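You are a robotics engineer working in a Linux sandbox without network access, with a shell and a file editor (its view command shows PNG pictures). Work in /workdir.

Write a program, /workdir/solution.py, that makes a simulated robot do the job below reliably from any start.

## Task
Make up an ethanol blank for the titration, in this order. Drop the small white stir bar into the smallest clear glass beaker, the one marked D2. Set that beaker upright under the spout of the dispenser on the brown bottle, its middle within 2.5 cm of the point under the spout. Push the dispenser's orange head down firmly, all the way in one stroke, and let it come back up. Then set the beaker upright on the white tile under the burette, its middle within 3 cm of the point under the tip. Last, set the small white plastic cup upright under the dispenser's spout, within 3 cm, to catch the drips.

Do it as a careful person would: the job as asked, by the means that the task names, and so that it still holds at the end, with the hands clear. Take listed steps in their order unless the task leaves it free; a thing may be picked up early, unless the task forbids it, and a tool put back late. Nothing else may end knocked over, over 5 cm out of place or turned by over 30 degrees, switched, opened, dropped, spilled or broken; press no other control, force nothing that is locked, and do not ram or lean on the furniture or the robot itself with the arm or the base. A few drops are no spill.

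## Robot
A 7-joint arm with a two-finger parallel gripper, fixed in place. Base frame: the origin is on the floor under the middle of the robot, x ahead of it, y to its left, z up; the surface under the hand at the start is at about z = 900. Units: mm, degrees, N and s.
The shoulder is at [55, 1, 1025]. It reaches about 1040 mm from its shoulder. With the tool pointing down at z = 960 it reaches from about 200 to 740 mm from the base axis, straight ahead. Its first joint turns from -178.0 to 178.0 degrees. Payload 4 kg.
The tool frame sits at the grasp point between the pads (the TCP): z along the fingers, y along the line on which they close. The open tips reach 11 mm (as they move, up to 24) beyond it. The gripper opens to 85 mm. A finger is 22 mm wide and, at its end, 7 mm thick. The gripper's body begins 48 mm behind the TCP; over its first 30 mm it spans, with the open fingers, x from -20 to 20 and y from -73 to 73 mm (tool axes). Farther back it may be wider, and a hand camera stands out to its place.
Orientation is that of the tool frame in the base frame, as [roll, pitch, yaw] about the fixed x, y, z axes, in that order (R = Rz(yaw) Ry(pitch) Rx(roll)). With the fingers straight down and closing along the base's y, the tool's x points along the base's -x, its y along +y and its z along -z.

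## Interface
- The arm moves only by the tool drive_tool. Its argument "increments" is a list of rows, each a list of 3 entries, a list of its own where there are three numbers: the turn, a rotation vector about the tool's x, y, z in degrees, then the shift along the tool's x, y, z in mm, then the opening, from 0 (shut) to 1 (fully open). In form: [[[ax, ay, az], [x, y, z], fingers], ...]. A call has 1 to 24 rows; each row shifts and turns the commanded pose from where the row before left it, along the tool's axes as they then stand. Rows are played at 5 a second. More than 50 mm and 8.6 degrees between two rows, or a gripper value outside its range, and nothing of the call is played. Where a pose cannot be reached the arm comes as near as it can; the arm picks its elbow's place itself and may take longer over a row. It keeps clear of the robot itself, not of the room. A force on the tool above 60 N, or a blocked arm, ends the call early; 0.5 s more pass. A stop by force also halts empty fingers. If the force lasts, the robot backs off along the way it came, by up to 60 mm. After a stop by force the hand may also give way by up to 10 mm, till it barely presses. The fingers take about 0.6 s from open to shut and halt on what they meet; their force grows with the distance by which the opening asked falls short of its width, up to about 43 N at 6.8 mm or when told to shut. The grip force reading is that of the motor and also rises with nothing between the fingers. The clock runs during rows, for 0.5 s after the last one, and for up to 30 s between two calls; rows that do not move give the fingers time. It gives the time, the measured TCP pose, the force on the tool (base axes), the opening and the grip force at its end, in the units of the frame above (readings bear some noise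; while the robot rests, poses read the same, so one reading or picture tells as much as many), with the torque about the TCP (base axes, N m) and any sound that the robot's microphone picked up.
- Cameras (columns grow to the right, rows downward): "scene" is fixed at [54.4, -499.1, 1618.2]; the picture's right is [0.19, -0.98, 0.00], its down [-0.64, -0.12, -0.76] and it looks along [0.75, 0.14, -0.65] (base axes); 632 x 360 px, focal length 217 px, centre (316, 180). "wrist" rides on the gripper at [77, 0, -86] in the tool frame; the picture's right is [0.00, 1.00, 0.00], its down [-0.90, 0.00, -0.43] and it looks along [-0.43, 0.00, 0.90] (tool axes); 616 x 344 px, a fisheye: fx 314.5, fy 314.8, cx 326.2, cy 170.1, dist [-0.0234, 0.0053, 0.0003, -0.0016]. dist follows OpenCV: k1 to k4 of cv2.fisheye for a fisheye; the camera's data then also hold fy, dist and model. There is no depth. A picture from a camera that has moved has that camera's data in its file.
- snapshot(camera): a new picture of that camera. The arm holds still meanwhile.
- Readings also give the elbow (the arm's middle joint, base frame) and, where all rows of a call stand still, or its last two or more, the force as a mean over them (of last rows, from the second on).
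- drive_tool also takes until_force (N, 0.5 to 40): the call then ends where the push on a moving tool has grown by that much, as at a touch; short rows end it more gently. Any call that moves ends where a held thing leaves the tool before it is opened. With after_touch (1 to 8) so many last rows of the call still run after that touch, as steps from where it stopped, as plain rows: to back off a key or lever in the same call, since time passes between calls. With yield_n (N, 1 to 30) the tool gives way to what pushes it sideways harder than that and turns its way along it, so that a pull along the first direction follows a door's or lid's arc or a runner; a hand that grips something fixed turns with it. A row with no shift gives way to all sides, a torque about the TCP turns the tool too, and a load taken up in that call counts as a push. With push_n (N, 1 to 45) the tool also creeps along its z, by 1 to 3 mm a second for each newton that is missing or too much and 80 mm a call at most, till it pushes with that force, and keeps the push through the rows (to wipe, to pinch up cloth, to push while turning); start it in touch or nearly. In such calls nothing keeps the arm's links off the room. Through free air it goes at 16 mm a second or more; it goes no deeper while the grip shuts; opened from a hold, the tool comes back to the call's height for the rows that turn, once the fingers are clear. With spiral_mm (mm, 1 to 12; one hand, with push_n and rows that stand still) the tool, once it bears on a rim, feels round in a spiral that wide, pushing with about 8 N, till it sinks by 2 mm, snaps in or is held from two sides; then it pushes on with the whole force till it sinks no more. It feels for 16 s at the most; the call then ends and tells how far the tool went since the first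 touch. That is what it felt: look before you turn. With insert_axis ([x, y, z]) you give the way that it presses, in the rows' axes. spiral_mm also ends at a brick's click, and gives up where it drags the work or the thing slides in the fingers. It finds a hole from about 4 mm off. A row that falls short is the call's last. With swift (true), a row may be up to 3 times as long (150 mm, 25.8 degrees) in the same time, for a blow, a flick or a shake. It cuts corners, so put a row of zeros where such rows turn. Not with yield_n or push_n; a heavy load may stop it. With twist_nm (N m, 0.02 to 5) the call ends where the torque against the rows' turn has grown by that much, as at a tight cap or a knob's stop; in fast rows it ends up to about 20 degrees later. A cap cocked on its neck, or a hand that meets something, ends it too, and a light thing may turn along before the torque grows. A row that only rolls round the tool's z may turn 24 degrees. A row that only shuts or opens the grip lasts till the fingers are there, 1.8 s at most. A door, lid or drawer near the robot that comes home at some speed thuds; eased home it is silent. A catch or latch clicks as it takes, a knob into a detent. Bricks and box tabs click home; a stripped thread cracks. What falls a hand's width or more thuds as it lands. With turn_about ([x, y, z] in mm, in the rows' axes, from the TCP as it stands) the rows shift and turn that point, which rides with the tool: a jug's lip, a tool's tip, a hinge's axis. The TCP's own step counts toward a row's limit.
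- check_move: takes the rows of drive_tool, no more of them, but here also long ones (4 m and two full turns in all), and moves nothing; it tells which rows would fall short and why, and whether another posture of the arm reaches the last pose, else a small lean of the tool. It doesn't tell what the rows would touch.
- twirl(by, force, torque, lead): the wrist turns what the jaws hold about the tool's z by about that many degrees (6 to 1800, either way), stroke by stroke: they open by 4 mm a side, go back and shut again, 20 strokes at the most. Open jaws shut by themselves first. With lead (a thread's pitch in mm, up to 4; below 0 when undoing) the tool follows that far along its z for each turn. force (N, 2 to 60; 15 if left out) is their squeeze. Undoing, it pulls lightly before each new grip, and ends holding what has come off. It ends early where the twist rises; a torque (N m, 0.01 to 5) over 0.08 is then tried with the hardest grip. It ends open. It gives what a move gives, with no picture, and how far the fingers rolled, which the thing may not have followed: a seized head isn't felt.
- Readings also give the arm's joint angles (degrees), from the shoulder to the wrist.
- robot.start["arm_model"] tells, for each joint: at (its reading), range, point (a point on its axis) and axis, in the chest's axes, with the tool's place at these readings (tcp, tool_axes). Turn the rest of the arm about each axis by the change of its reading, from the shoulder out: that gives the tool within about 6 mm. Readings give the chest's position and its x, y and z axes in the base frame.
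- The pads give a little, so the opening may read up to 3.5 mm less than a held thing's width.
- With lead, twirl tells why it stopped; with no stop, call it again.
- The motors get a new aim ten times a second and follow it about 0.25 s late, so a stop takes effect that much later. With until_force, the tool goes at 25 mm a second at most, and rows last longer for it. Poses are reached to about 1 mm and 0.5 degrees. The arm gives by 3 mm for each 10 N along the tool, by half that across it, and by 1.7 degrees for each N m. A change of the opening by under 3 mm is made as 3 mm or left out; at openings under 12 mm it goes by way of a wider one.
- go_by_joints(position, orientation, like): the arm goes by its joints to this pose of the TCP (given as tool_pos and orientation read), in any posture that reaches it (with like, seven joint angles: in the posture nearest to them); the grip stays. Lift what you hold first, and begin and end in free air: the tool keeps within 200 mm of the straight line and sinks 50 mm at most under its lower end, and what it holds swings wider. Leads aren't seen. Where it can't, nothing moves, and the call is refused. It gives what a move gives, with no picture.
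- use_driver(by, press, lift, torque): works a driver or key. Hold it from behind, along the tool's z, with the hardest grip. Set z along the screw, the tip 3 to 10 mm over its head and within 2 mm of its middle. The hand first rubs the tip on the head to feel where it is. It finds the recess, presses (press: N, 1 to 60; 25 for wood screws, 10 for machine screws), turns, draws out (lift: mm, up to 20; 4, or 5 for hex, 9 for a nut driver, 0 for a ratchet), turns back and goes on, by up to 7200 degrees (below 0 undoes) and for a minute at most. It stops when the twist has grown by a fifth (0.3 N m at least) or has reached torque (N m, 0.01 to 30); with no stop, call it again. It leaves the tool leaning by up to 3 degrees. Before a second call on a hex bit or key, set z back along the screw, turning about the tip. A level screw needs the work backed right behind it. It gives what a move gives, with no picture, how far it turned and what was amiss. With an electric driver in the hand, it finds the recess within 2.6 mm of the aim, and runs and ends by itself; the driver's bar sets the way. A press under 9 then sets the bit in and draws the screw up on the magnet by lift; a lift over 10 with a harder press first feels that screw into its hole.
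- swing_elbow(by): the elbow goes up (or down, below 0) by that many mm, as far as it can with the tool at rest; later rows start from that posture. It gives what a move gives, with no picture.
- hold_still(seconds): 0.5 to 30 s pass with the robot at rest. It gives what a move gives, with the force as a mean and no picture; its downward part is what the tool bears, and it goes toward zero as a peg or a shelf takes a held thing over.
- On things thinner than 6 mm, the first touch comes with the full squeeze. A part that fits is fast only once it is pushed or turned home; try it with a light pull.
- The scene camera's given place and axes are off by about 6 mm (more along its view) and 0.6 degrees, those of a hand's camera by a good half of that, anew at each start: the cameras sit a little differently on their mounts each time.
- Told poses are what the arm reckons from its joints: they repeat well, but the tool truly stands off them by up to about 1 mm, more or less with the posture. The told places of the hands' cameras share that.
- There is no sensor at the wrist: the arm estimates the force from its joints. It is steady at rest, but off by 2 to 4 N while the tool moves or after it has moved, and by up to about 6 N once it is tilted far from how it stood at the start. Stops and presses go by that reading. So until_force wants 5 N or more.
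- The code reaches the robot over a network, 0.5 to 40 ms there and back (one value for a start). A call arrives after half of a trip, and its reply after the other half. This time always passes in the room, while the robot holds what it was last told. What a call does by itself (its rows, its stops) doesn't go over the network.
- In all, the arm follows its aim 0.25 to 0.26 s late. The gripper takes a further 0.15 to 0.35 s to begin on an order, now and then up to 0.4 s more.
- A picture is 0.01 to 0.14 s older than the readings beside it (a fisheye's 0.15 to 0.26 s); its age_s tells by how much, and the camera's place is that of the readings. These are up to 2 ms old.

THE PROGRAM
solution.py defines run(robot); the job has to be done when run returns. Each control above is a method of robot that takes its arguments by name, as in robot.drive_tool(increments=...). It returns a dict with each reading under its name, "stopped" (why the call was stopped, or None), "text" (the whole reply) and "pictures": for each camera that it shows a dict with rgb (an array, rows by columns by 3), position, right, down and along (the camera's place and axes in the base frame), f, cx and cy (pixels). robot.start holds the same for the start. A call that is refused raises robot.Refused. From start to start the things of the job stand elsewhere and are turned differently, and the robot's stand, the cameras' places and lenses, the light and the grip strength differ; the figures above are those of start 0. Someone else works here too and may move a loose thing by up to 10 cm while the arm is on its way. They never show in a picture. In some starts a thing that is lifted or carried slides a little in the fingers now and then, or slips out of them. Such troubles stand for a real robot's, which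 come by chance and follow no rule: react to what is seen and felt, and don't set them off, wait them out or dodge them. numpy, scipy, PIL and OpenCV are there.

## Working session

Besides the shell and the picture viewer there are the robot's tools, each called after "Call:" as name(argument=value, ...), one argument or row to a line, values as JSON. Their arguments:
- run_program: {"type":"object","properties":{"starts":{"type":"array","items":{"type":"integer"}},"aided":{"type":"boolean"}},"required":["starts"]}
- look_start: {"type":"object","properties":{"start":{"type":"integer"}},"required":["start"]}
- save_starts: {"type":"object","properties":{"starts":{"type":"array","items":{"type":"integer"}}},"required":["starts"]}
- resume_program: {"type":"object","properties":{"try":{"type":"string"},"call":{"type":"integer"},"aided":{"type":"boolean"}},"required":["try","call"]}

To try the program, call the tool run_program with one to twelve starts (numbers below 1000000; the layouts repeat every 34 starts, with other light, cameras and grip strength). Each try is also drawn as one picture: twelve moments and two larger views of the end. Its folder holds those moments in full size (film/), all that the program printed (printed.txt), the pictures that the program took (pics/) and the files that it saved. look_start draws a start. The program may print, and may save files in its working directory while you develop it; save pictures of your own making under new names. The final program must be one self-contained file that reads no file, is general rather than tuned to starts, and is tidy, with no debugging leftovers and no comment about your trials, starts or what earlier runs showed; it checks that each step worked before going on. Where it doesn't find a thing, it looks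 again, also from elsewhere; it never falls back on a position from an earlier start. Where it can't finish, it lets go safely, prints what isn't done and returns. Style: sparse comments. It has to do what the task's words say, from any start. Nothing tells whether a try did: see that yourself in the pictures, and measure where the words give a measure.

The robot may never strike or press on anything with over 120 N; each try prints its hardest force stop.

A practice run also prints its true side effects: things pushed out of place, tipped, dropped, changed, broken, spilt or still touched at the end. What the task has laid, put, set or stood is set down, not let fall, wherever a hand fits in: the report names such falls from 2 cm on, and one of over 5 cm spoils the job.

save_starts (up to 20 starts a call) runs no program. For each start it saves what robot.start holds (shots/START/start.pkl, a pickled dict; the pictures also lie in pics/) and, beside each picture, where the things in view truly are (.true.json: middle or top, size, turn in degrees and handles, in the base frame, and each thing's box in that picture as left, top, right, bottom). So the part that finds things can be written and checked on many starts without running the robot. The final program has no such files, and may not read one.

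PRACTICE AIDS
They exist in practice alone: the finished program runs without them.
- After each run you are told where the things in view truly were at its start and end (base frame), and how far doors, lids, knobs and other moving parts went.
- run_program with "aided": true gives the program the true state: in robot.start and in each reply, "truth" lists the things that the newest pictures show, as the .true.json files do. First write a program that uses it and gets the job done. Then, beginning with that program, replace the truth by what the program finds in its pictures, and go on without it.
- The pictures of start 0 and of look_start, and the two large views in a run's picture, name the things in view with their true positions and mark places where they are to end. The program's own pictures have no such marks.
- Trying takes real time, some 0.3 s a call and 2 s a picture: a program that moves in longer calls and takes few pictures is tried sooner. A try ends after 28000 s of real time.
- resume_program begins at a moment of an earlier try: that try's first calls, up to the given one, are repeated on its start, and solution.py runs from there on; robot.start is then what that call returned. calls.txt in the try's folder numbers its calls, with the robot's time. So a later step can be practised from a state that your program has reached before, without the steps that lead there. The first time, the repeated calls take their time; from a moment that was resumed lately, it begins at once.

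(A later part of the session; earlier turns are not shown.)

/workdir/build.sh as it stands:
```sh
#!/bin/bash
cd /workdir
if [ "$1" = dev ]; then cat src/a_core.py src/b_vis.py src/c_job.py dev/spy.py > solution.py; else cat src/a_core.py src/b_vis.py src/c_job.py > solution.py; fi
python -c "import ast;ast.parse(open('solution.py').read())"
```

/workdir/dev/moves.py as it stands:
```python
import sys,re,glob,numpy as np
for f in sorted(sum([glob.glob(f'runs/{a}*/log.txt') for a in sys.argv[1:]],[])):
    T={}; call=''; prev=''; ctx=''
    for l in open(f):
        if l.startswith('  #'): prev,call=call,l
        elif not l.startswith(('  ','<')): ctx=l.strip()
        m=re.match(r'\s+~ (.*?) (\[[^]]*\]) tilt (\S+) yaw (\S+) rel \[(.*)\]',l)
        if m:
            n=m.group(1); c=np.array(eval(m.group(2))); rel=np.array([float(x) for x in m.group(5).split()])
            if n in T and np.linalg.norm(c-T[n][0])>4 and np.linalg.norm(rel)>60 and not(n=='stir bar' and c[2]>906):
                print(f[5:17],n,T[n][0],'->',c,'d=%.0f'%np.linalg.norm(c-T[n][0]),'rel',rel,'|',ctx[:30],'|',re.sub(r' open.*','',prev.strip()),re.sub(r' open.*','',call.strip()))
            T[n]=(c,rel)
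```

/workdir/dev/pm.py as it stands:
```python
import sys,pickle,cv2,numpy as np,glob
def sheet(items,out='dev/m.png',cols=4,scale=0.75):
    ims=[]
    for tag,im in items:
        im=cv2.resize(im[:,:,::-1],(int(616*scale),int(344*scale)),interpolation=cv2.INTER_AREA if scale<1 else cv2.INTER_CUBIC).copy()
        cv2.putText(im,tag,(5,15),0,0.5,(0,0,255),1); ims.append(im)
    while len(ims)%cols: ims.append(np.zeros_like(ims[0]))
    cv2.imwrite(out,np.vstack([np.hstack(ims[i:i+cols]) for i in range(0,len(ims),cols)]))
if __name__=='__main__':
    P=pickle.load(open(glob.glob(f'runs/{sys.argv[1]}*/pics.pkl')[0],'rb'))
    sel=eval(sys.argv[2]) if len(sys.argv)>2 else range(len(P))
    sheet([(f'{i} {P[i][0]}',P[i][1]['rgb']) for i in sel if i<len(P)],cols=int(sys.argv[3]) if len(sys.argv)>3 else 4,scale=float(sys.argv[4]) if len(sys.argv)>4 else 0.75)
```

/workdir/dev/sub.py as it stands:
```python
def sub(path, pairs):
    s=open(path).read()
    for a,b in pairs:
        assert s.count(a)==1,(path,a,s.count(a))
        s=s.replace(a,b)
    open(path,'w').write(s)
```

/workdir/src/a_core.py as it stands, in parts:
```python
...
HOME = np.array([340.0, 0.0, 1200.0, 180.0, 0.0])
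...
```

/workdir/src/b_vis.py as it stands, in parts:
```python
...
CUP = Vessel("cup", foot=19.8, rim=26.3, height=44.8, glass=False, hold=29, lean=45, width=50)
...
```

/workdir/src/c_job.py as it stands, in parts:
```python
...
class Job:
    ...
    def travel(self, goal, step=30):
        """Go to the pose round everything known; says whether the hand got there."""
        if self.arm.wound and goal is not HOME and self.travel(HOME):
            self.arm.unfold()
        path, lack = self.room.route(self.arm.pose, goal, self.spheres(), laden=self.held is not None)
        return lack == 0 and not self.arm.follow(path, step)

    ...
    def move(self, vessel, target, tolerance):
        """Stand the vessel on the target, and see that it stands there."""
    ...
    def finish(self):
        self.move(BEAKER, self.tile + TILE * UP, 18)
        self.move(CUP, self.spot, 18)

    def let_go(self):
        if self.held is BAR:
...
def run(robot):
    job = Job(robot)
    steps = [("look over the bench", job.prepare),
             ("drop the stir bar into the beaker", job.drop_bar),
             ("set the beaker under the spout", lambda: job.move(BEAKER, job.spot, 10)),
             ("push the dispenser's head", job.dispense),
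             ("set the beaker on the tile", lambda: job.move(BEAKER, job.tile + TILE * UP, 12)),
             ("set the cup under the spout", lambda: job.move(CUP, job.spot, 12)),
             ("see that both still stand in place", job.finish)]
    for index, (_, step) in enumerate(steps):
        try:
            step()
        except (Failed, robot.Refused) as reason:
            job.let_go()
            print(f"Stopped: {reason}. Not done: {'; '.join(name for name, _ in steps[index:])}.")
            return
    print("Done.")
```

```bash
cd /workdir && cat > /tmp/e.py <<'E'
import sys; sys.path.insert(0,'dev')
from sub import sub
sub('src/c_job.py',[('''        self.move(CUP, self.spot, 18)
''','''        self.move(CUP, self.spot, 18)
        self.travel(HOME)
'''),('"see that both still stand in place"','"see that both still stand in place, and clear the hand"')])
E
python /tmp/e.py; ./build.sh dev; awk 'length>120' src/*.py
```

```text
(no output)
```

Call:
run_program(
  starts=[72,73,74,75,76,77,78,79,80,81,82,83],
  aided=true,
)

```text
start 72: the program ran to its end; ended at 289 s after 236 calls; force stops 0; side effects: none; picture: runs/025_start72/film.png
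truly, at the start (base frame, mm): stir bar middle [482.0, -92.0, 905.0], turned -36.0 degrees; beaker middle [443.0, -147.0, 936.0], turned -162.0 degrees; dispenser filling spot top [541.0, -301.0, 900.0], turned -135.0 degrees; dispenser piston middle [636.0, -396.0, 1207.0], slid to -0.0 (shut 0.0, open 25.0); burette tile top [354.0, -523.0, 912.0], turned -135.0 degrees; sample cup middle [253.0, -137.0, 923.0], turned -67.0 degrees; measuring cylinder middle [629.0, -78.0, 1000.0], turned -135.0 degrees; conical flask middle [219.0, -290.0, 970.0], turned -135.0 degrees; bottle cap middle [707.0, -184.0, 1021.0], turned -135.0 degrees; media bottle middle [707.0, -184.0, 965.0], turned -135.0 degrees; bottle cap middle [792.0, -71.0, 1059.0], turned -135.0 degrees
truly, at the end (base frame, mm): stir bar middle [346.0, -516.0, 921.0], turned 65.0 degrees; beaker middle [354.0, -518.0, 948.0], turned 157.0 degrees; dispenser filling spot top [541.0, -301.0, 900.0], turned -135.0 degrees; dispenser piston middle [636.0, -396.0, 1207.0], slid to -0.0 (shut 0.0, open 25.0); burette tile top [354.0, -523.0, 912.0], turned -135.0 degrees; sample cup middle [542.0, -302.0, 923.0], turned -47.0 degrees; measuring cylinder middle [629.0, -78.0, 1000.0], turned -135.0 degrees; conical flask middle [219.0, -290.0, 970.0], turned -135.0 degrees; bottle cap middle [707.0, -184.0, 1021.0], turned -135.0 degrees
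truly, parts that move: dispenser piston slides from 0 (shut) to 25 (open) mm: -0 at the start, -0 to 25 on the way, -0 at the end; burette stopcock turns from 0 (shut) to 90 (open) degrees: -0 at the start, -0 to -0 on the way, -0 at the end; fume hood light switch turns from 0 (shut) to 90 (open) degrees: -0 at the start, -0 to -0 on the way, -0 at the end; fume hood fan switch turns from 0 (shut) to 90 (open) degrees: -0 at the start, -0 to -0 on the way, -0 at the end; titration top drawer slides from 0 (shut) to 380 (open) mm: 0 at the start, 0 to 0 on the way, 0 at the end; titration second drawer slides from 0 (shut) to 380 (open) mm: 0 at the start, 0 to 0 on the way, 0 at the end; spray bottle trigger turns from 0 (shut) to 20 (open) degrees: -0 at the start, -0 to -0 on the way, -0 at the end
Done. | pics 61 calls 236 wall 321

start 73: the program ran to its end; ended at 309 s after 240 calls; force stops 0; side effects: none; picture: runs/025_start73/film.png
truly, at the start (base frame, mm): stir bar middle [521.0, 124.0, 905.0], turned -78.0 degrees; beaker middle [569.0, 72.0, 936.0], turned 147.0 degrees; dispenser filling spot top [576.0, -265.0, 900.0], turned -135.0 degrees; dispenser piston middle [672.0, -361.0, 1207.0], slid to -0.0 (shut 0.0, open 25.0); burette tile top [389.0, -488.0, 912.0], turned -135.0 degrees; sample cup middle [369.0, -216.0, 923.0], turned -110.0 degrees; measuring cylinder middle [665.0, -42.0, 1000.0], turned -135.0 degrees; bottle cap middle [742.0, -148.0, 1021.0], turned -135.0 degrees; media bottle middle [742.0, -148.0, 965.0], turned -135.0 degrees; conical flask middle [255.0, -255.0, 970.0], turned -135.0 degrees; bottle-top dispenser middle [646.0, -335.0, 1030.0], turned -135.0 degrees; burette stopcock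 middle [370.0, -469.0, 1137.0], turned to -0.0 degrees (shut 0.0, open 90.0); media bottle middle [827.0, -35.0, 984.0], turned -135.0 degrees; bottle cap middle [849.0, -255.0, 1021.0], turned -135.0 degrees; media bottle middle [849.0, -255.0, 965.0], turned -135.0 degrees
truly, at the end (base frame, mm): stir bar middle [383.0, -480.0, 921.0], turned -149.0 degrees; beaker middle [388.0, -488.0, 948.0], turned 79.0 degrees; dispenser filling spot top [576.0, -265.0, 900.0], turned -135.0 degrees; dispenser piston middle [672.0, -361.0, 1207.0], slid to -0.0 (shut 0.0, open 25.0); burette tile top [389.0, -488.0, 912.0], turned -135.0 degrees; sample cup middle [575.0, -264.0, 923.0], turned -79.0 degrees; conical flask middle [255.0, -255.0, 970.0], turned -135.0 degrees; measuring cylinder middle [665.0, -42.0, 1000.0], turned -135.0 degrees
truly, parts that move: dispenser piston slides from 0 (shut) to 25 (open) mm: -0 at the start, -0 to 25 on the way, -0 at the end; burette stopcock turns from 0 (shut) to 90 (open) degrees: -0 at the start, -0 to -0 on the way, -0 at the end; fume hood light switch turns from 0 (shut) to 90 (open) degrees: -0 at the start, -0 to -0 on the way, -0 at the end; fume hood fan switch turns from 0 (shut) to 90 (open) degrees: -0 at the start, -0 to -0 on the way, -0 at the end; titration top drawer slides from 0 (shut) to 380 (open) mm: 0 at the start, 0 to 0 on the way, 0 at the end; titration second drawer slides from 0 (shut) to 380 (open) mm: 0 at the start, 0 to 0 on the way, 0 at the end; spray bottle trigger turns from 0 (shut) to 20 (open) degrees: -0 at the start, -0 to -0 on the way, -0 at the end
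Done. | pics 61 calls 240 wall 340

start 74: the program ran to its end; ended at 304 s after 243 calls; force stops 0; side effects: none; picture: runs/025_start74/film.png
truly, at the start (base frame, mm): stir bar middle [303.0, -37.0, 905.0], turned 61.0 degrees; beaker middle [204.0, -139.0, 936.0], turned 125.0 degrees; dispenser filling spot top [506.0, -265.0, 900.0], turned -135.0 degrees; dispenser piston middle [601.0, -361.0, 1207.0], slid to -0.0 (shut 0.0, open 25.0); burette tile top [318.0, -488.0, 912.0], turned -135.0 degrees; sample cup middle [337.0, -187.0, 923.0], turned 85.0 degrees; measuring cylinder middle [594.0, -42.0, 1000.0], turned -135.0 degrees; bottle cap middle [672.0, -148.0, 1021.0], turned -135.0 degrees; conical flask middle [184.0, -255.0, 970.0], turned -135.0 degrees; media bottle middle [672.0, -148.0, 965.0], turned -135.0 degrees; bottle cap middle [757.0, -35.0, 1059.0], turned -135.0 degrees; media bottle middle [757.0, -35.0, 984.0], turned -135.0 degrees; bottle-top dispenser middle [576.0, -335.0, 1030.0], turned -135.0 degrees; burette stopcock middle [299.0, -469.0, 1137.0], turned to -0.0 degrees (shut 0.0, open 90.0)
truly, at the end (base frame, mm): stir bar middle [324.0, -492.0, 921.0], turned 37.0 degrees; beaker middle [319.0, -485.0, 948.0], turned 124.0 degrees; dispenser filling spot top [506.0, -265.0, 900.0], turned -135.0 degrees; dispenser piston middle [601.0, -361.0, 1207.0], slid to -0.0 (shut 0.0, open 25.0); burette tile top [318.0, -488.0, 912.0], turned -135.0 degrees; sample cup middle [507.0, -266.0, 923.0], turned 94.0 degrees; measuring cylinder middle [594.0, -42.0, 1000.0], turned -135.0 degrees; conical flask middle [184.0, -255.0, 970.0], turned -135.0 degrees; bottle cap middle [672.0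, -148.0, 1021.0], turned -135.0 degrees; bottle cap middle [757.0, -35.0, 1059.0], turned -135.0 degrees; media bottle middle [672.0, -148.0, 965.0], turned -135.0 degrees
truly, parts that move: dispenser piston slides from 0 (shut) to 25 (open) mm: -0 at the start, -0 to 25 on the way, -0 at the end; burette stopcock turns from 0 (shut) to 90 (open) degrees: -0 at the start, -0 to -0 on the way, -0 at the end; fume hood light switch turns from 0 (shut) to 90 (open) degrees: -0 at the start, -0 to -0 on the way, -0 at the end; fume hood fan switch turns from 0 (shut) to 90 (open) degrees: -0 at the start, -0 to -0 on the way, -0 at the end; spray bottle trigger turns from 0 (shut) to 20 (open) degrees: -0 at the start, -0 to -0 on the way, -0 at the end
Done. | pics 63 calls 243 wall 353

start 75: the program ran to its end; ended at 293 s after 230 calls; force stops 0; side effects: none; picture: runs/025_start75/film.png
truly, at the start (base frame, mm): stir bar middle [197.0, 473.0, 905.0], turned 1.0 degrees; beaker middle [209.0, 306.0, 936.0], turned 142.0 degrees; dispenser filling spot top [545.0, 320.0, 900.0], turned -90.0 degrees; dispenser piston middle [680.0, 320.0, 1207.0], slid to -0.0 (shut 0.0, open 25.0); burette tile top [570.0, 30.0, 912.0], turned -90.0 degrees; sample cup middle [280.0, 189.0, 923.0], turned 164.0 degrees; burette stopcock middle [543.0, 30.0, 1137.0], turned to -0.0 degrees (shut 0.0, open 90.0); conical flask middle [310.0, 100.0, 970.0], turned -90.0 degrees; spoon spatula middle [310.0, -300.0, 903.0], turned 170.0 degrees; bottle-top dispenser middle [644.0, 320.0, 1030.0], turned -90.0 degrees
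truly, at the end (base frame, mm): stir bar middle [571.0, 33.0, 921.0], turned -147.0 degrees; beaker middle [571.0, 31.0, 948.0], turned 0.0 degrees; dispenser filling spot top [545.0, 320.0, 900.0], turned -90.0 degrees; dispenser piston middle [680.0, 320.0, 1207.0], slid to -0.0 (shut 0.0, open 25.0); burette tile top [570.0, 30.0, 912.0], turned -90.0 degrees; sample cup middle [546.0, 319.0, 923.0], turned -176.0 degrees; burette stopcock middle [543.0, 30.0, 1137.0], turned to -0.0 degrees (shut 0.0, open 90.0); conical flask middle [310.0, 100.0, 970.0], turned -90.0 degrees; spoon spatula middle [310.0, -300.0, 903.0], turned 170.0 degrees
truly, parts that move: dispenser piston slides from 0 (shut) to 25 (open) mm: -0 at the start, -0 to 25 on the way, -0 at the end; burette stopcock turns from 0 (shut) to 90 (open) degrees: -0 at the start, -0 to -0 on the way, -0 at the end; ultrasonic bath time dial turns from 0 (shut) to 90 (open) degrees: 0 at the start, 0 to 0 on the way, 0 at the end; ultrasonic bath start button slides from 0 (shut) to 3 (open) mm: -0 at the start, -0 to -0 on the way, -0 at the end; spray bottle trigger turns from 0 (shut) to 20 (open) degrees: -0 at the start, -0 to -0 on the way, -0 at the end; titration top drawer slides from 0 (shut) to 380 (open) mm: 0 at the start, 0 to 0 on the way, 0 at the end; titration second drawer slides from 0 (shut) to 380 (open) mm: 0 at the start, 0 to 0 on the way, 0 at the end
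Done. | pics 60 calls 230 wall 336

start 76: the program ran to its end; ended at 324 s after 247 calls; force stops 0; side effects: none; picture: runs/025_start76/film.png
truly, at the start (base frame, mm): stir bar middle [467.0, 110.0, 905.0], turned -142.0 degrees; beaker middle [413.0, -103.0, 936.0], turned 85.0 degrees; dispenser filling spot top [541.0, -230.0, 900.0], turned -135.0 degrees; dispenser piston middle [636.0, -325.0, 1207.0], slid to -0.0 (shut 0.0, open 25.0); burette tile top [354.0, -453.0, 912.0], turned -135.0 degrees; sample cup middle [259.0, -58.0, 923.0], turned -98.0 degrees; measuring cylinder middle [629.0, -7.0, 1000.0], turned -135.0 degrees; conical flask middle [219.0, -219.0, 970.0], turned -135.0 degrees; bottle cap middle [707.0, -113.0, 1021.0], turned -135.0 degrees; media bottle middle [707.0, -113.0, 965.0], turned -135.0 degrees; bottle cap middle [792.0, 0.0, 1059.0], turned -135.0 degrees
truly, at the end (base frame, mm): stir bar middle [348.0, -463.0, 921.0], turned 145.0 degrees; beaker middle [354.0, -455.0, 948.0], turned 43.0 degrees; dispenser filling spot top [541.0, -230.0, 900.0], turned -135.0 degrees; dispenser piston middle [636.0, -325.0, 1207.0], slid to -0.0 (shut 0.0, open 25.0); burette tile top [354.0, -453.0, 912.0], turned -135.0 degrees; sample cup middle [542.0, -235.0, 923.0], turned -38.0 degrees; conical flask middle [219.0, -219.0, 970.0], turned -135.0 degrees; measuring cylinder middle [629.0, -7.0, 1000.0], turned -135.0 degrees; bottle cap middle [707.0, -113.0, 1021.0], turned -135.0 degrees; burette stopcock middle [335.0, -434.0, 1137.0], turned to -0.0 degrees (shut 0.0, open 90.0)
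truly, parts that move: dispenser piston slides from 0 (shut) to 25 (open) mm: -0 at the start, -0 to 25 on the way, -0 at the end; burette stopcock turns from 0 (shut) to 90 (open) degrees: -0 at the start, -0 to -0 on the way, -0 at the end; fume hood light switch turns from 0 (shut) to 90 (open) degrees: -0 at the start, -0 to -0 on the way, -0 at the end; fume hood fan switch turns from 0 (shut) to 90 (open) degrees: -0 at the start, -0 to -0 on the way, -0 at the end; titration top drawer slides from 0 (shut) to 380 (open) mm: 0 at the start, 0 to 0 on the way, 0 at the end; spray bottle trigger turns from 0 (shut) to 20 (open) degrees: -0 at the start, -0 to -0 on the way, -0 at the end
Done. | pics 63 calls 247 wall 390

start 77: the program ran to its end; ended at 293 s after 236 calls; force stops 0; side effects: none; picture: runs/025_start77/film.png
truly, at the start (base frame, mm): stir bar middle [529.0, 11.0, 905.0], turned 172.0 degrees; beaker middle [467.0, -47.0, 936.0], turned 48.0 degrees; dispenser filling spot top [541.0, -230.0, 900.0], turned -135.0 degrees; dispenser piston middle [636.0, -325.0, 1207.0], slid to -0.0 (shut 0.0, open 25.0); burette tile top [354.0, -453.0, 912.0], turned -135.0 degrees; sample cup middle [351.0, 11.0, 923.0], turned 64.0 degrees; measuring cylinder middle [629.0, -7.0, 1000.0], turned -135.0 degrees; bottle cap middle [707.0, -113.0, 1021.0], turned -135.0 degrees; bottle cap middle [792.0, 0.0, 1059.0], turned -135.0 degrees; media bottle middle [707.0, -113.0, 965.0], turned -135.0 degrees; media bottle middle [792.0, 0.0, 984.0], turned -135.0 degrees; conical flask middle [219.0, -219.0, 970.0], turned -135.0 degrees; bottle-top dispenser middle [611.0, -300.0, 1030.0], turned -135.0 degrees; bottle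 cap middle [813.0, -219.0, 1021.0], turned -135.0 degrees
truly, at the end (base frame, mm): stir bar middle [348.0, -457.0, 921.0], turned 167.0 degrees; beaker middle [352.0, -452.0, 948.0], turned 7.0 degrees; dispenser filling spot top [541.0, -230.0, 900.0], turned -135.0 degrees; dispenser piston middle [636.0, -325.0, 1207.0], slid to -0.0 (shut 0.0, open 25.0); burette tile top [354.0, -453.0, 912.0], turned -135.0 degrees; sample cup middle [540.0, -230.0, 923.0], turned 68.0 degrees; conical flask middle [219.0, -219.0, 970.0], turned -135.0 degrees; measuring cylinder middle [629.0, -7.0, 1000.0], turned -135.0 degrees; bottle cap middle [707.0, -113.0, 1021.0], turned -135.0 degrees
truly, parts that move: dispenser piston slides from 0 (shut) to 25 (open) mm: -0 at the start, -0 to 25 on the way, -0 at the end; burette stopcock turns from 0 (shut) to 90 (open) degrees: -0 at the start, -0 to -0 on the way, -0 at the end; fume hood light switch turns from 0 (shut) to 90 (open) degrees: -0 at the start, -0 to -0 on the way, -0 at the end; fume hood fan switch turns from 0 (shut) to 90 (open) degrees: -0 at the start, -0 to -0 on the way, -0 at the end; titration top drawer slides from 0 (shut) to 380 (open) mm: 0 at the start, 0 to 0 on the way, 0 at the end; titration second drawer slides from 0 (shut) to 380 (open) mm: 0 at the start, 0 to 0 on the way, 0 at the end; spray bottle trigger turns from 0 (shut) to 20 (open) degrees: -0 at the start, -0 to -0 on the way, -0 at the end
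Done. | pics 61 calls 236 wall 376

start 78: the program ran to its end; ended at 297 s after 243 calls; force stops 0; side effects: none; picture: runs/025_start78/film.png
truly, at the start (base frame, mm): stir bar middle [569.0, 66.0, 905.0], turned -3.0 degrees; beaker middle [499.0, 97.0, 936.0], turned -159.0 degrees; dispenser filling spot top [506.0, -265.0, 900.0], turned -135.0 degrees; dispenser piston middle [601.0, -361.0, 1207.0], slid to -0.0 (shut 0.0, open 25.0); burette tile top [318.0, -488.0, 912.0], turned -135.0 degrees; sample cup middle [373.0, -37.0, 923.0], turned -31.0 degrees; measuring cylinder middle [594.0, -42.0, 1000.0], turned -135.0 degrees; bottle cap middle [672.0, -148.0, 1021.0], turned -135.0 degrees; media bottle middle [672.0, -148.0, 965.0], turned -135.0 degrees; bottle cap middle [757.0, -35.0, 1059.0], turned -135.0 degrees; bottle-top dispenser middle [576.0, -335.0, 1030.0], turned -135.0 degrees; media bottle middle [757.0, -35.0, 984.0], turned -135.0 degrees; bottle cap middle [778.0, -255.0, 1021.0], turned -135.0 degrees; media bottle middle [778.0, -255.0, 965.0], turned -135.0 degrees; conical flask middle [184.0, -255.0, 970.0], turned -135.0 degrees; bottle cap middle [856.0, -177.0, 1021.0], turned -135.0 degrees
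truly, at the end (base frame, mm): stir bar middle [311.0, -492.0, 921.0], turned -70.0 degrees; beaker middle [320.0, -488.0, 948.0], turned 129.0 degrees; dispenser filling spot top [506.0, -265.0, 900.0], turned -135.0 degrees; dispenser piston middle [601.0, -361.0, 1207.0], slid to -0.0 (shut 0.0, open 25.0); burette tile top [318.0, -488.0, 912.0], turned -135.0 degrees; sample cup middle [509.0, -266.0, 923.0], turned -48.0 degrees; measuring cylinder middle [594.0, -42.0, 1000.0], turned -135.0 degrees; conical flask middle [184.0, -255.0, 970.0], turned -135.0 degrees; bottle cap middle [672.0, -148.0, 1021.0], turned -135.0 degrees; bottle cap middle [757.0, -35.0, 1059.0], turned -135.0 degrees; media bottle middle [672.0, -148.0, 965.0], turned -135.0 degrees
truly, parts that move: dispenser piston slides from 0 (shut) to 25 (open) mm: -0 at the start, -0 to 25 on the way, -0 at the end; burette stopcock turns from 0 (shut) to 90 (open) degrees: -0 at the start, -0 to -0 on the way, -0 at the end; fume hood light switch turns from 0 (shut) to 90 (open) degrees: -0 at the start, -0 to -0 on the way, -0 at the end; fume hood fan switch turns from 0 (shut) to 90 (open) degrees: -0 at the start, -0 to -0 on the way, -0 at the end; titration top drawer slides from 0 (shut) to 380 (open) mm: 0 at the start, 0 to 0 on the way, 0 at the end; titration second drawer slides from 0 (shut) to 380 (open) mm: 0 at the start, 0 to 0 on the way, 0 at the end; spray bottle trigger turns from 0 (shut) to 20 (open) degrees: -0 at the start, -0 to -0 on the way, -0 at the end
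Done. | pics 63 calls 243 wall 349

start 79: the program ran to its end; ended at 342 s after 259 calls; force stops 0; side effects: none; picture: runs/025_start79/film.png
truly, at the start (base frame, mm): stir bar middle [197.0, 256.0, 905.0], turned 88.0 degrees; beaker middle [293.0, 200.0, 936.0], turned 58.0 degrees; dispenser filling spot top [495.0, 170.0, 900.0], turned -90.0 degrees; dispenser piston middle [630.0, 170.0, 1207.0], slid to -0.0 (shut 0.0, open 25.0); burette tile top [520.0, -120.0, 912.0], turned -90.0 degrees; sample cup middle [155.0, 84.0, 923.0], turned -81.0 degrees; burette stopcock middle [493.0, -120.0, 1137.0], turned to -0.0 degrees (shut 0.0, open 90.0); conical flask middle [260.0, -50.0, 970.0], turned -90.0 degrees; bottle-top dispenser middle [594.0, 170.0, 1030.0], turned -90.0 degrees; spray bottle middle [710.0, -310.0, 1035.0], turned -180.0 degrees
truly, at the end (base frame, mm): stir bar middle [527.0, -126.0, 921.0], turned -139.0 degrees; beaker middle [523.0, -120.0, 948.0], turned 28.0 degrees; dispenser filling spot top [495.0, 170.0, 900.0], turned -90.0 degrees; dispenser piston middle [630.0, 170.0, 1207.0], slid to -0.0 (shut 0.0, open 25.0); burette tile top [520.0, -120.0, 912.0], turned -90.0 degrees; sample cup middle [495.0, 169.0, 923.0], turned -38.0 degrees; burette stopcock middle [493.0, -120.0, 1137.0], turned to -0.0 degrees (shut 0.0, open 90.0); conical flask middle [260.0, -50.0, 970.0], turned -90.0 degrees; bottle-top dispenser middle [594.0, 170.0, 1030.0], turned -90.0 degrees
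truly, parts that move: dispenser piston slides from 0 (shut) to 25 (open) mm: -0 at the start, -0 to 25 on the way, -0 at the end; burette stopcock turns from 0 (shut) to 90 (open) degrees: -0 at the start, -0 to -0 on the way, -0 at the end; spray bottle trigger turns from 0 (shut) to 20 (open) degrees: -0 at the start, -0 to -0 on the way, -0 at the end; titration second drawer slides from 0 (shut) to 380 (open) mm: 0 at the start, 0 to 0 on the way, 0 at the end
Done. | pics 63 calls 259 wall 384

start 80: the program ran to its end; ended at 391 s after 304 calls; force stops 0; side effects: none; picture: runs/025_start80/film.png
truly, at the start (base frame, mm): stir bar middle [532.0, 120.0, 905.0], turned -144.0 degrees; beaker middle [514.0, -67.0, 936.0], turned -100.0 degrees; dispenser filling spot top [541.0, -301.0, 900.0], turned -135.0 degrees; dispenser piston middle [636.0, -396.0, 1207.0], slid to -0.0 (shut 0.0, open 25.0); burette tile top [354.0, -523.0, 912.0], turned -135.0 degrees; sample cup middle [162.0, -388.0, 923.0], turned -30.0 degrees; measuring cylinder middle [629.0, -78.0, 1000.0], turned -135.0 degrees; conical flask middle [219.0, -290.0, 970.0], turned -135.0 degrees; bottle cap middle [707.0, -184.0, 1021.0], turned -135.0 degrees; media bottle middle [707.0, -184.0, 965.0], turned -135.0 degrees; bottle cap middle [792.0, -71.0, 1059.0], turned -135.0 degrees
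truly, at the end (base frame, mm): stir bar middle [358.0, -535.0, 921.0], turned -170.0 degrees; beaker middle [356.0, -525.0, 948.0], turned -150.0 degrees; dispenser filling spot top [541.0, -301.0, 900.0], turned -135.0 degrees; dispenser piston middle [636.0, -396.0, 1207.0], slid to -0.0 (shut 0.0, open 25.0); burette tile top [354.0, -523.0, 912.0], turned -135.0 degrees; sample cup middle [542.0, -303.0, 923.0], turned -19.0 degrees; measuring cylinder middle [629.0, -78.0, 1000.0], turned -135.0 degrees; conical flask middle [219.0, -290.0, 970.0], turned -135.0 degrees; bottle cap middle [707.0, -184.0, 1021.0], turned -135.0 degrees
truly, parts that move: dispenser piston slides from 0 (shut) to 25 (open) mm: -0 at the start, -0 to 25 on the way, -0 at the end; burette stopcock turns from 0 (shut) to 90 (open) degrees: -0 at the start, -0 to -0 on the way, -0 at the end; fume hood light switch turns from 0 (shut) to 90 (open) degrees: -0 at the start, -0 to -0 on the way, -0 at the end; fume hood fan switch turns from 0 (shut) to 90 (open) degrees: -0 at the start, -0 to -0 on the way, -0 at the end; titration top drawer slides from 0 (shut) to 380 (open) mm: 0 at the start, 0 to 0 on the way, 0 at the end; spray bottle trigger turns from 0 (shut) to 20 (open) degrees: -0 at the start, -0 to -0 on the way, -0 at the end; ultrasonic bath time dial turns from 0 (shut) to 90 (open) degrees: 0 at the start, 0 to 0 on the way, 0 at the end; ultrasonic bath start button slides from 0 (shut) to 3 (open) mm: -0 at the start, -0 to -0 on the way, -0 at the end
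Done. | pics 77 calls 304 wall 463

start 81: the program ran to its end; ended at 299 s after 236 calls; force stops 0; side effects: none; picture: runs/025_start81/film.png
truly, at the start (base frame, mm): stir bar middle [238.0, -80.0, 905.0], turned -81.0 degrees; beaker middle [416.0, -8.0, 936.0], turned 33.0 degrees; dispenser filling spot top [506.0, -265.0, 900.0], turned -135.0 degrees; dispenser piston middle [601.0, -361.0, 1207.0], slid to -0.0 (shut 0.0, open 25.0); burette tile top [318.0, -488.0, 912.0], turned -135.0 degrees; sample cup middle [309.0, -122.0, 923.0], turned -139.0 degrees; measuring cylinder middle [594.0, -42.0, 1000.0], turned -135.0 degrees; bottle cap middle [672.0, -148.0, 1021.0], turned -135.0 degrees; conical flask middle [184.0, -255.0, 970.0], turned -135.0 degrees; media bottle middle [672.0, -148.0, 965.0], turned -135.0 degrees; bottle cap middle [757.0, -35.0, 1059.0], turned -135.0 degrees; media bottle middle [757.0, -35.0, 984.0], turned -135.0 degrees
truly, at the end (base frame, mm): stir bar middle [329.0, -483.0, 921.0], turned -101.0 degrees; beaker middle [319.0, -481.0, 948.0], turned -28.0 degrees; dispenser filling spot top [506.0, -265.0, 900.0], turned -135.0 degrees; dispenser piston middle [601.0, -361.0, 1207.0], slid to -0.0 (shut 0.0, open 25.0); burette tile top [318.0, -488.0, 912.0], turned -135.0 degrees; sample cup middle [506.0, -264.0, 923.0], turned -127.0 degrees; measuring cylinder middle [594.0, -42.0, 1000.0], turned -135.0 degrees; conical flask middle [184.0, -255.0, 970.0], turned -135.0 degrees; bottle cap middle [672.0, -148.0, 1021.0], turned -135.0 degrees; media bottle middle [672.0, -148.0, 965.0], turned -135.0 degrees; bottle cap middle [757.0, -35.0, 1059.0], turned -135.0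 degrees
truly, parts that move: dispenser piston slides from 0 (shut) to 25 (open) mm: -0 at the start, -0 to 25 on the way, -0 at the end; burette stopcock turns from 0 (shut) to 90 (open) degrees: -0 at the start, -0 to -0 on the way, -0 at the end; fume hood light switch turns from 0 (shut) to 90 (open) degrees: -0 at the start, -0 to -0 on the way, -0 at the end; fume hood fan switch turns from 0 (shut) to 90 (open) degrees: -0 at the start, -0 to -0 on the way, -0 at the end; titration top drawer slides from 0 (shut) to 380 (open) mm: 0 at the start, 0 to 0 on the way, 0 at the end; titration second drawer slides from 0 (shut) to 380 (open) mm: 0 at the start, 0 to 0 on the way, 0 at the end; spray bottle trigger turns from 0 (shut) to 20 (open) degrees: -0 at the start, -0 to -0 on the way, -0 at the end
Done. | pics 61 calls 236 wall 325

start 82: the program ran to its end; ended at 317 s after 247 calls; force stops 0; side effects: none; picture: runs/025_start82/film.png
truly, at the start (base frame, mm): stir bar middle [512.0, 51.0, 905.0], turned -28.0 degrees; beaker middle [377.0, 19.0, 936.0], turned 0.0 degrees; dispenser filling spot top [541.0, -230.0, 900.0], turned -135.0 degrees; dispenser piston middle [636.0, -325.0, 1207.0], slid to -0.0 (shut 0.0, open 25.0); burette tile top [354.0, -453.0, 912.0], turned -135.0 degrees; sample cup middle [227.0, -77.0, 923.0], turned -102.0 degrees; measuring cylinder middle [629.0, -7.0, 1000.0], turned -135.0 degrees; bottle cap middle [707.0, -113.0, 1021.0], turned -135.0 degrees; bottle cap middle [792.0, 0.0, 1059.0], turned -135.0 degrees; media bottle middle [707.0, -113.0, 965.0], turned -135.0 degrees; media bottle middle [792.0, 0.0, 984.0], turned -135.0 degrees; conical flask middle [219.0,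 -219.0, 970.0], turned -135.0 degrees; bottle-top dispenser middle [611.0, -300.0, 1030.0], turned -135.0 degrees; bottle cap middle [813.0, -219.0, 1021.0], turned -135.0 degrees; fume hood light switch middle [619.0, 484.0, 1260.0], turned to -0.0 degrees (shut 0.0, open 90.0)
truly, at the end (base frame, mm): stir bar middle [348.0, -461.0, 921.0], turned -33.0 degrees; beaker middle [352.0, -454.0, 948.0], turned 20.0 degrees; dispenser filling spot top [541.0, -230.0, 900.0], turned -135.0 degrees; dispenser piston middle [636.0, -325.0, 1207.0], slid to -0.0 (shut 0.0, open 25.0); burette tile top [354.0, -453.0, 912.0], turned -135.0 degrees; sample cup middle [544.0, -230.0, 923.0], turned -74.0 degrees; conical flask middle [219.0, -219.0, 970.0], turned -135.0 degrees; measuring cylinder middle [629.0, -7.0, 1000.0], turned -135.0 degrees; bottle cap middle [707.0, -113.0, 1021.0], turned -135.0 degrees; burette stopcock middle [335.0, -434.0, 1137.0], turned to -0.0 degrees (shut 0.0, open 90.0)
truly, parts that move: dispenser piston slides from 0 (shut) to 25 (open) mm: -0 at the start, -0 to 25 on the way, -0 at the end; fume hood light switch turns from 0 (shut) to 90 (open) degrees: -0 at the start, -0 to -0 on the way, -0 at the end; burette stopcock turns from 0 (shut) to 90 (open) degrees: -0 at the start, -0 to -0 on the way, -0 at the end; fume hood fan switch turns from 0 (shut) to 90 (open) degrees: -0 at the start, -0 to -0 on the way, -0 at the end; titration top drawer slides from 0 (shut) to 380 (open) mm: 0 at the start, 0 to 0 on the way, 0 at the end; spray bottle trigger turns from 0 (shut) to 20 (open) degrees: -0 at the start, -0 to -0 on the way, -0 at the end
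Done. | pics 63 calls 247 wall 398

start 83: the program ran to its end; ended at 297 s after 230 calls; force stops 0; side effects: none; picture: runs/025_start83/film.png
truly, at the start (base frame, mm): stir bar middle [528.0, 192.0, 905.0], turned -43.0 degrees; beaker middle [382.0, -124.0, 936.0], turned 84.0 degrees; dispenser filling spot top [576.0, -194.0, 900.0], turned -135.0 degrees; dispenser piston middle [672.0, -290.0, 1207.0], slid to -0.0 (shut 0.0, open 25.0); burette tile top [389.0, -417.0, 912.0], turned -135.0 degrees; sample cup middle [420.0, -20.0, 923.0], turned 0.0 degrees; measuring cylinder middle [665.0, 28.0, 1000.0], turned -135.0 degrees; bottle cap middle [742.0, -78.0, 1021.0], turned -135.0 degrees; bottle cap middle [827.0, 35.0, 1059.0], turned -135.0 degrees; media bottle middle [742.0, -78.0, 965.0], turned -135.0 degrees; media bottle middle [827.0, 35.0, 984.0], turned -135.0 degrees; conical flask middle [255.0, -184.0, 970.0], turned -135.0 degrees; bottle-top dispenser middle [646.0, -265.0, 1030.0], turned -135.0 degrees
truly, at the end (base frame, mm): stir bar middle [391.0, -416.0, 921.0], turned -114.0 degrees; beaker middle [391.0, -418.0, 948.0], turned 53.0 degrees; dispenser filling spot top [576.0, -194.0, 900.0], turned -135.0 degrees; dispenser piston middle [672.0, -290.0, 1207.0], slid to -0.0 (shut 0.0, open 25.0); burette tile top [389.0, -417.0, 912.0], turned -135.0 degrees; sample cup middle [578.0, -195.0, 923.0], turned -20.0 degrees; conical flask middle [255.0, -184.0, 970.0], turned -135.0 degrees; measuring cylinder middle [665.0, 28.0, 1000.0], turned -135.0 degrees; burette stopcock middle [370.0, -398.0, 1137.0], turned to -0.0 degrees (shut 0.0, open 90.0); bottle cap middle [742.0, -78.0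, 1021.0], turned -135.0 degrees
truly, parts that move: dispenser piston slides from 0 (shut) to 25 (open) mm: -0 at the start, -0 to 25 on the way, -0 at the end; burette stopcock turns from 0 (shut) to 90 (open) degrees: -0 at the start, -0 to -0 on the way, -0 at the end; fume hood light switch turns from 0 (shut) to 90 (open) degrees: -0 at the start, -0 to -0 on the way, -0 at the end; fume hood fan switch turns from 0 (shut) to 90 (open) degrees: -0 at the start, -0 to -0 on the way, -0 at the end; spray bottle trigger turns from 0 (shut) to 20 (open) degrees: -0 at the start, -0 to -0 on the way, -0 at the end; titration top drawer slides from 0 (shut) to 380 (open) mm: 0 at the start, 0 to 0 on the way, 0 at the end; titration second drawer slides from 0 (shut) to 380 (open) mm: 0 at the start, 0 to 0 on the way, 0 at the end
Done. | pics 59 calls 230 wall 341
```

```bash
cd /workdir; python dev/sum.py 025 | cut -c1-260; python dev/moves.py 025 | cut -c1-200; python dev/margins.py 025 | tail -20 | cut -c1-200
```

```text
025_start72 Done. | pics 60 q1 -42 56 q3 -27 51 sw 1
025_start73 Done. | pics 60 q1 -36 71 q3 -26 96 sw 2
025_start74 Done. | pics 62 q1 -63 56 q3 -45 54 sw 2
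025_start75 Done. | pics 59 q1 -31 89 q3 -40 42 sw 1
025_start76 Done. | pics 62 q1 -48 57 q3 -65 54 sw 2
      p49 not stayed
025_start77 Done. | pics 60 q1 -46 56 q3 -27 41 sw 1
025_start78 Done. | pics 62 q1 -63 87 q3 -45 63 sw 2
025_start79 Done. | pics 62 q1 -46 175 q3 -84 144 sw 7
      #158 short:'row 2 (row 2: joint 1 at its end (1 is at the shoulder); short by 
      #160 short:'row 1 (row 1: joint 1 at its end (1 is at the shoulder); short by 
      #161 travel False
      #167 unfold
025_start80 Done. | pics 76 q1 -122 56 q3 -45 82 sw 3
      #191 set_aside cup
025_start81 Done. | pics 60 q1 -55 71 q3 -32 42 sw 1
025_start82 Done. | pics 62 q1 -52 56 q3 -63 58 sw 1
025_start83 Done. | pics 58 q1 -40 57 q3 -32 52 sw 2
025_start76/ sample cup [259. -58. 923.] -> [ 220. -107.  923.] d=63 rel [-88. -87. -68.] | > transfer cup [542.3, -235.1, | #192 drive_tool t=247.1 [289.3, 16.7, 1001.2] #193 drive_tool t=249.4 [308.
025_start77/ sample cup [351.  11. 923.] -> [322. -67. 923.] d=83 rel [-122.  -84.  -78.] | > transfer beaker [540.2, -230 | #110 drive_tool t=135.1 [376.1, 13.2, 1019.1] #111 drive_tool t=137.4 [444.
025_start80/ sample cup [ 116. -526.  923.] -> [  40. -495.  923.] d=82 rel [-76.  32.  -8.] | > transfer cup [544.8, -303.5, | #230 drive_tool t=301.1 [76.5, -479.6, 991.2] #233 drive_tool t=304.6 [1
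025_start82/ beaker [377.  19. 936.] -> [320. -58. 936.] d=96 rel [-150. -102.  -82.] | > find stir bar | #66 drive_tool t=85.3 [334.3, 15.5, 1048.9] #69 drive_tool t=88.2 [470.1, 44.3, 1018.5]
025_start72/ depth 47 push 23 in [] {'beaker': 0.2, 'stir bar': 0.43, 'cup': 0.32}
025_start73/ depth 46 push 25 in [] {'beaker': 0.2, 'stir bar': 0.41, 'cup': 0.19}
025_start74/ depth 48 push 27 in [] {'beaker': 0.22, 'stir bar': 0.38, 'cup': 0.3}
025_start75/ depth 45 push 24 in [] {'beaker': 0.15, 'stir bar': 0.34, 'cup': 0.29}
025_start76/ depth 47 push 27 in [] {'beaker': 0.09, 'stir bar': 0.38, 'cup': 0.22}
025_start77/ depth 47 push 24 in [] {'beaker': 0.16, 'stir bar': 0.38, 'cup': 0.26}
025_start78/ depth 47 push 28 in [] {'beaker': 0.15, 'stir bar': 0.4, 'cup': 0.22}
025_start79/ depth 45 push 30 in [] {'beaker': 0.17, 'stir bar': 0.38, 'cup': 0.11}
025_start80/ depth 48 push 22 in [] {'beaker': 0.18, 'stir bar': 0.37, 'cup': 0.27}
025_start81/ depth 47 push 27 in [] {'beaker': 0.21, 'stir bar': 0.44, 'cup': 0.24}
025_start82/ depth 46 push 26 in [] {'beaker': 0.18, 'stir bar': 0.44, 'cup': 0.27}
025_start83/ depth 47 push 25 in [] {'beaker': 0.14, 'stir bar': 0.46, 'cup': 0.21}
```

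```bash
cd /workdir && awk '/^move cup/{f=1} f' runs/025_start80/log.txt | grep -v "pose_in\|slid\|search" | cut -c1-165 | head -75; python dev/pm.py 025_start80 "range(48,64)" 4 0.6
```

```text
move cup [544.8, -303.5, 900.0] 12
> find cup
  #188 drive_tool t=243.4 [131.9, -359.4, 1035.9] open 85.2 0.0 F [-1.3, 2.9, 1.0] q [-50, -2, 40, 114, -15, 55, 52]  
< < travel = True [0.4s]
  pic 48 move/find
< find = [163.5, -390.2, 900.0, 0.0] [0.6s]
> find beaker
  #191 drive_tool t=248.0 [311.8, -449.0, 1113.9] open 85.2 0.0 F [0.2, 0.1, -0.1] q [-35, 5, 29, 99, -6, 43, 5]  
< < travel = True [0.4s]
  pic 49 move/find
< find = [357.4, -528.4, 912.0, 0.0] [0.6s]
> set_aside cup
> > transfer cup [118.5, -525.2, 900.0] 15
< < < plan_move = ([162.8, -390.2, 931.9, 75.2, 15.0], arr) [2.5s]
  #194 drive_tool t=253.7 [311.9, -448.9, 1113.9] open 85.2 0.1 F [-1.0, -0.2, 0.4] q [-35, 5, 29, 99, -6, 43, 5]  [('mean force', [-0.12, -0.74, 1.07])]
  #195 drive_tool t=256.0 [225.1, -418.2, 1063.3] open 85.2 0.0 F [-1.8, -0.7, -0.6] q [-31, 18, 44, 87, -6, 74, -45]  
  #196 drive_tool t=258.4 [140.5, -390.3, 1013.4] open 85.2 0.0 F [0.0, 0.7, -0.4] q [-48, 18, 55, 100, -30, 74, -68]  
< < < travel = True [0.0s]
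  pic 50 move/set_aside/transfer
< < < stayed cup = [157.8, -390.2, 900.0, 0.0] [0.0s]
  #199 drive_tool t=261.9 [162.8, -389.4, 931.9] open 85.2 0.1 F [-0.1, 0.4, 0.3] q [-50, 25, 51, 109, -39, 63, -61]  
  #200 drive_tool t=263.2 [163.6, -389.3, 932.6] open 49.9 31.9 F [-0.6, 1.3, 0.4] q [-50, 25, 51, 109, -39, 63, -61]  [('mean force', [-0.65, 1.01, 0.62])]
     ~ sample cup [162.0, -390.0, 923.0] tilt 1 yaw -32.0 rel [ -2.  -1. -10.]
> > > carry arr
  #201 drive_tool t=264.6 [163.2, -390.8, 957.2] open 49.9 31.8 F [0.9, 2.1, -0.8] q [-48, 23, 52, 106, -36, 66, -64]  
     ~ sample cup [162.0, -391.0, 948.0] tilt 1 yaw -31.0 rel [-1. -0. -9.]
     ~ sample cup [161.0, -391.0, 947.0] tilt 1 yaw -31.0 rel [ -2.   0. -10.]
  #204 drive_tool t=267.1 [201.3, -413.3, 956.1] open 49.9 31.7 F [-0.2, 1.7, -0.1] q [-47, 26, 50, 101, -38, 68, -66]  
     ~ sample cup [200.0, -414.0, 947.0] tilt 1 yaw -29.0 rel [-1. -1. -9.]
     ~ sample cup [199.0, -413.0, 947.0] tilt 1 yaw -29.0 rel [-2.  0. -9.]
  #207 drive_tool t=269.7 [178.3, -454.5, 956.7] open 49.9 32.1 F [0.4, 1.8, -0.4] q [-53, 31, 50, 95, -40, 72, -67]  
     ~ sample cup [177.0, -455.0, 947.0] tilt 1 yaw -33.0 rel [ -1.  -0. -10.]
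     ~ sample cup [177.0, -454.0, 948.0] tilt 2 yaw -33.0 rel [-2.  0. -9.]
  #210 drive_tool t=272.3 [147.8, -490.4, 956.2] open 49.9 31.9 F [0.4, 1.9, 1.1] q [-58, 34, 50, 90, -42, 74, -68]  
     ~ sample cup [146.0, -490.0, 947.0] tilt 1 yaw -39.0 rel [-2.  0. -9.]
  #211 swing_elbow t=274.3 [148.1, -490.8, 957.0] open 49.9 32.0 F [0.4, 2.4, 1.0] q [-80, 28, 15, 89, -24, 65, -84]  [('out of reach, approached as far as the arm c
     ~ sample cup [146.0, -491.0, 948.0] tilt 1 yaw -38.0 rel [-2. -0. -9.]
     ~ sample cup [146.0, -491.0, 947.0] tilt 1 yaw -38.0 rel [ -2.  -0. -10.]
  #214 drive_tool t=276.8 [117.1, -525.5, 957.0] open 49.9 32.2 F [-1.0, 1.3, 0.6] q [-84, 32, 15, 81, -25, 68, -84]  
     ~ sample cup [115.0, -525.0, 948.0] tilt 1 yaw -42.0 rel [-2.  0. -9.]
     ~ sample cup [116.0, -525.0, 948.0] tilt 1 yaw -42.0 rel [-2.  0. -9.]
> > > release
  #217 drive_tool t=280.8 [117.8, -525.3, 932.7] open 49.9 31.8 F [-0.4, 0.9, 3.7] q [-84, 34, 15, 84, -26, 64, -83] stopped in row 11: the force on the tool changed
     ~ sample cup [116.0, -525.0, 923.0] tilt 1 yaw -42.0 rel [ -2.   0. -10.]
  #218 drive_tool t=282.3 [117.8, -525.3, 932.7] open 85.2 0.1 F [-0.4, 0.8, 3.1] q [-84, 34, 15, 84, -26, 64, -83]  [('mean force', [-0.31, 0.98, 3.19])]
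     ~ sample cup [116.0, -526.0, 923.0] tilt 0 yaw -42.0 rel [ -2.  -1. -10.]
> > > > withdraw
  #219 drive_tool t=284.0 [118.0, -524.9, 1000.9] open 85.2 0.1 F [-0.1, 2.2, -0.8] q [-83, 30, 16, 77, -24, 74, -86]  
> find cup
  #220 drive_tool t=286.3 [115.6, -501.2, 1019.8] open 85.2 0.0 F [-2.2, 2.6, -0.8] q [-76, 27, 10, 77, -2, 75, -48]  
  #221 drive_tool t=288.3 [112.5, -480.8, 1036.2] open 85.2 0.1 F [-2.7, -1.1, -0.6] q [-84, 12, -1, 98, 0, 51, 0]  
< < travel = True [0.0s]
  pic 56 move/find
< find = [116.8, -528.8, 900.0, 0.0] [0.2s]
> find beaker
  #224 drive_tool t=291.6 [312.9, -448.6, 1113.2] open 85.2 0.0 F [-1.2, -1.5, -1.2] q [-69, 5, -9, 98, 2, 42, -2]  
< < travel = True [0.0s]
  pic 57 move/find
< find = [357.4, -528.4, 912.0, 0.0] [0.2s]
> transfer cup [544.8, -303.5, 900.0] 45
< < plan_move = ([115.4, -527.2, 931.1, 34.0, 45.0], arr) [0.5s]
  #227 drive_tool t=294.1 [312.4, -448.8, 1113.0] open 85.2 0.1 F [-1.1, -1.3, -0.8] q [-69, 5, -9, 98, 2, 42, -1]  [('mean force', [-1.11, -1.41, -0.85])]
  #228 drive_tool t=296.8 [218.2, -445.4, 1066.8] open 85.2 0.0 F [0.3, 1.5, -0.4] q [-70, 21, -1, 77, 3, 80, -53]  
  #229 drive_tool t=299.0 [146.8, -464.7, 1029.9] open 85.2 0.1 F [0.2, 3.2, 0.1] q [-89, 24, 7, 82, -25, 78, -73]  
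  #230 drive_tool t=301.1 [76.5, -479.6, 991.2] open 85.2 0.0 F [1.2, 1.0, 1.5] q [-102, 15, 12, 120, -69, 46, -66]  
< < travel = True [0.4s]
  pic 58 move/transfer
< < stayed cup = [111.6, -522.8, 900.0, 0.0] [0.0s]
  #233 drive_tool t=304.6 [116.2, -526.9, 931.1] open 85.2 0.2 F [-0.7, 1.1, 1.6] q [-99, 26, 6, 118, -83, 37, -56]  
     ~ sample cup [40.0, -495.0, 923.0] tilt 0 yaw -41.0 rel [-76.  32.  -8.]
  #234 drive_tool t=306.3 [116.3, -526.8, 931.0] open 41.5 0.0 F [-0.6, 1.1, 1.6] q [-99, 26, 6, 118, -83, 37, -56]  [('mean force', [-0.72, 1.13, 1.51])]
  #235 drive_tool t=307.6 [116.3, -526.8, 931.0] open 85.2 0.1 F [-0.8, 1.2, 1.7] q [-99, 26, 6, 118, -83, 37, -56]  [('mean force', [-0.72, 1.14, 1.51])]
> > withdraw
  #236 drive_tool t=309.8 [92.6, -499.5, 1008.9] open 85.2 0.1 F [0.8, 1.6, 2.4] q [-99, 15, 11, 116, -66, 45, -73]  
> find cup
```

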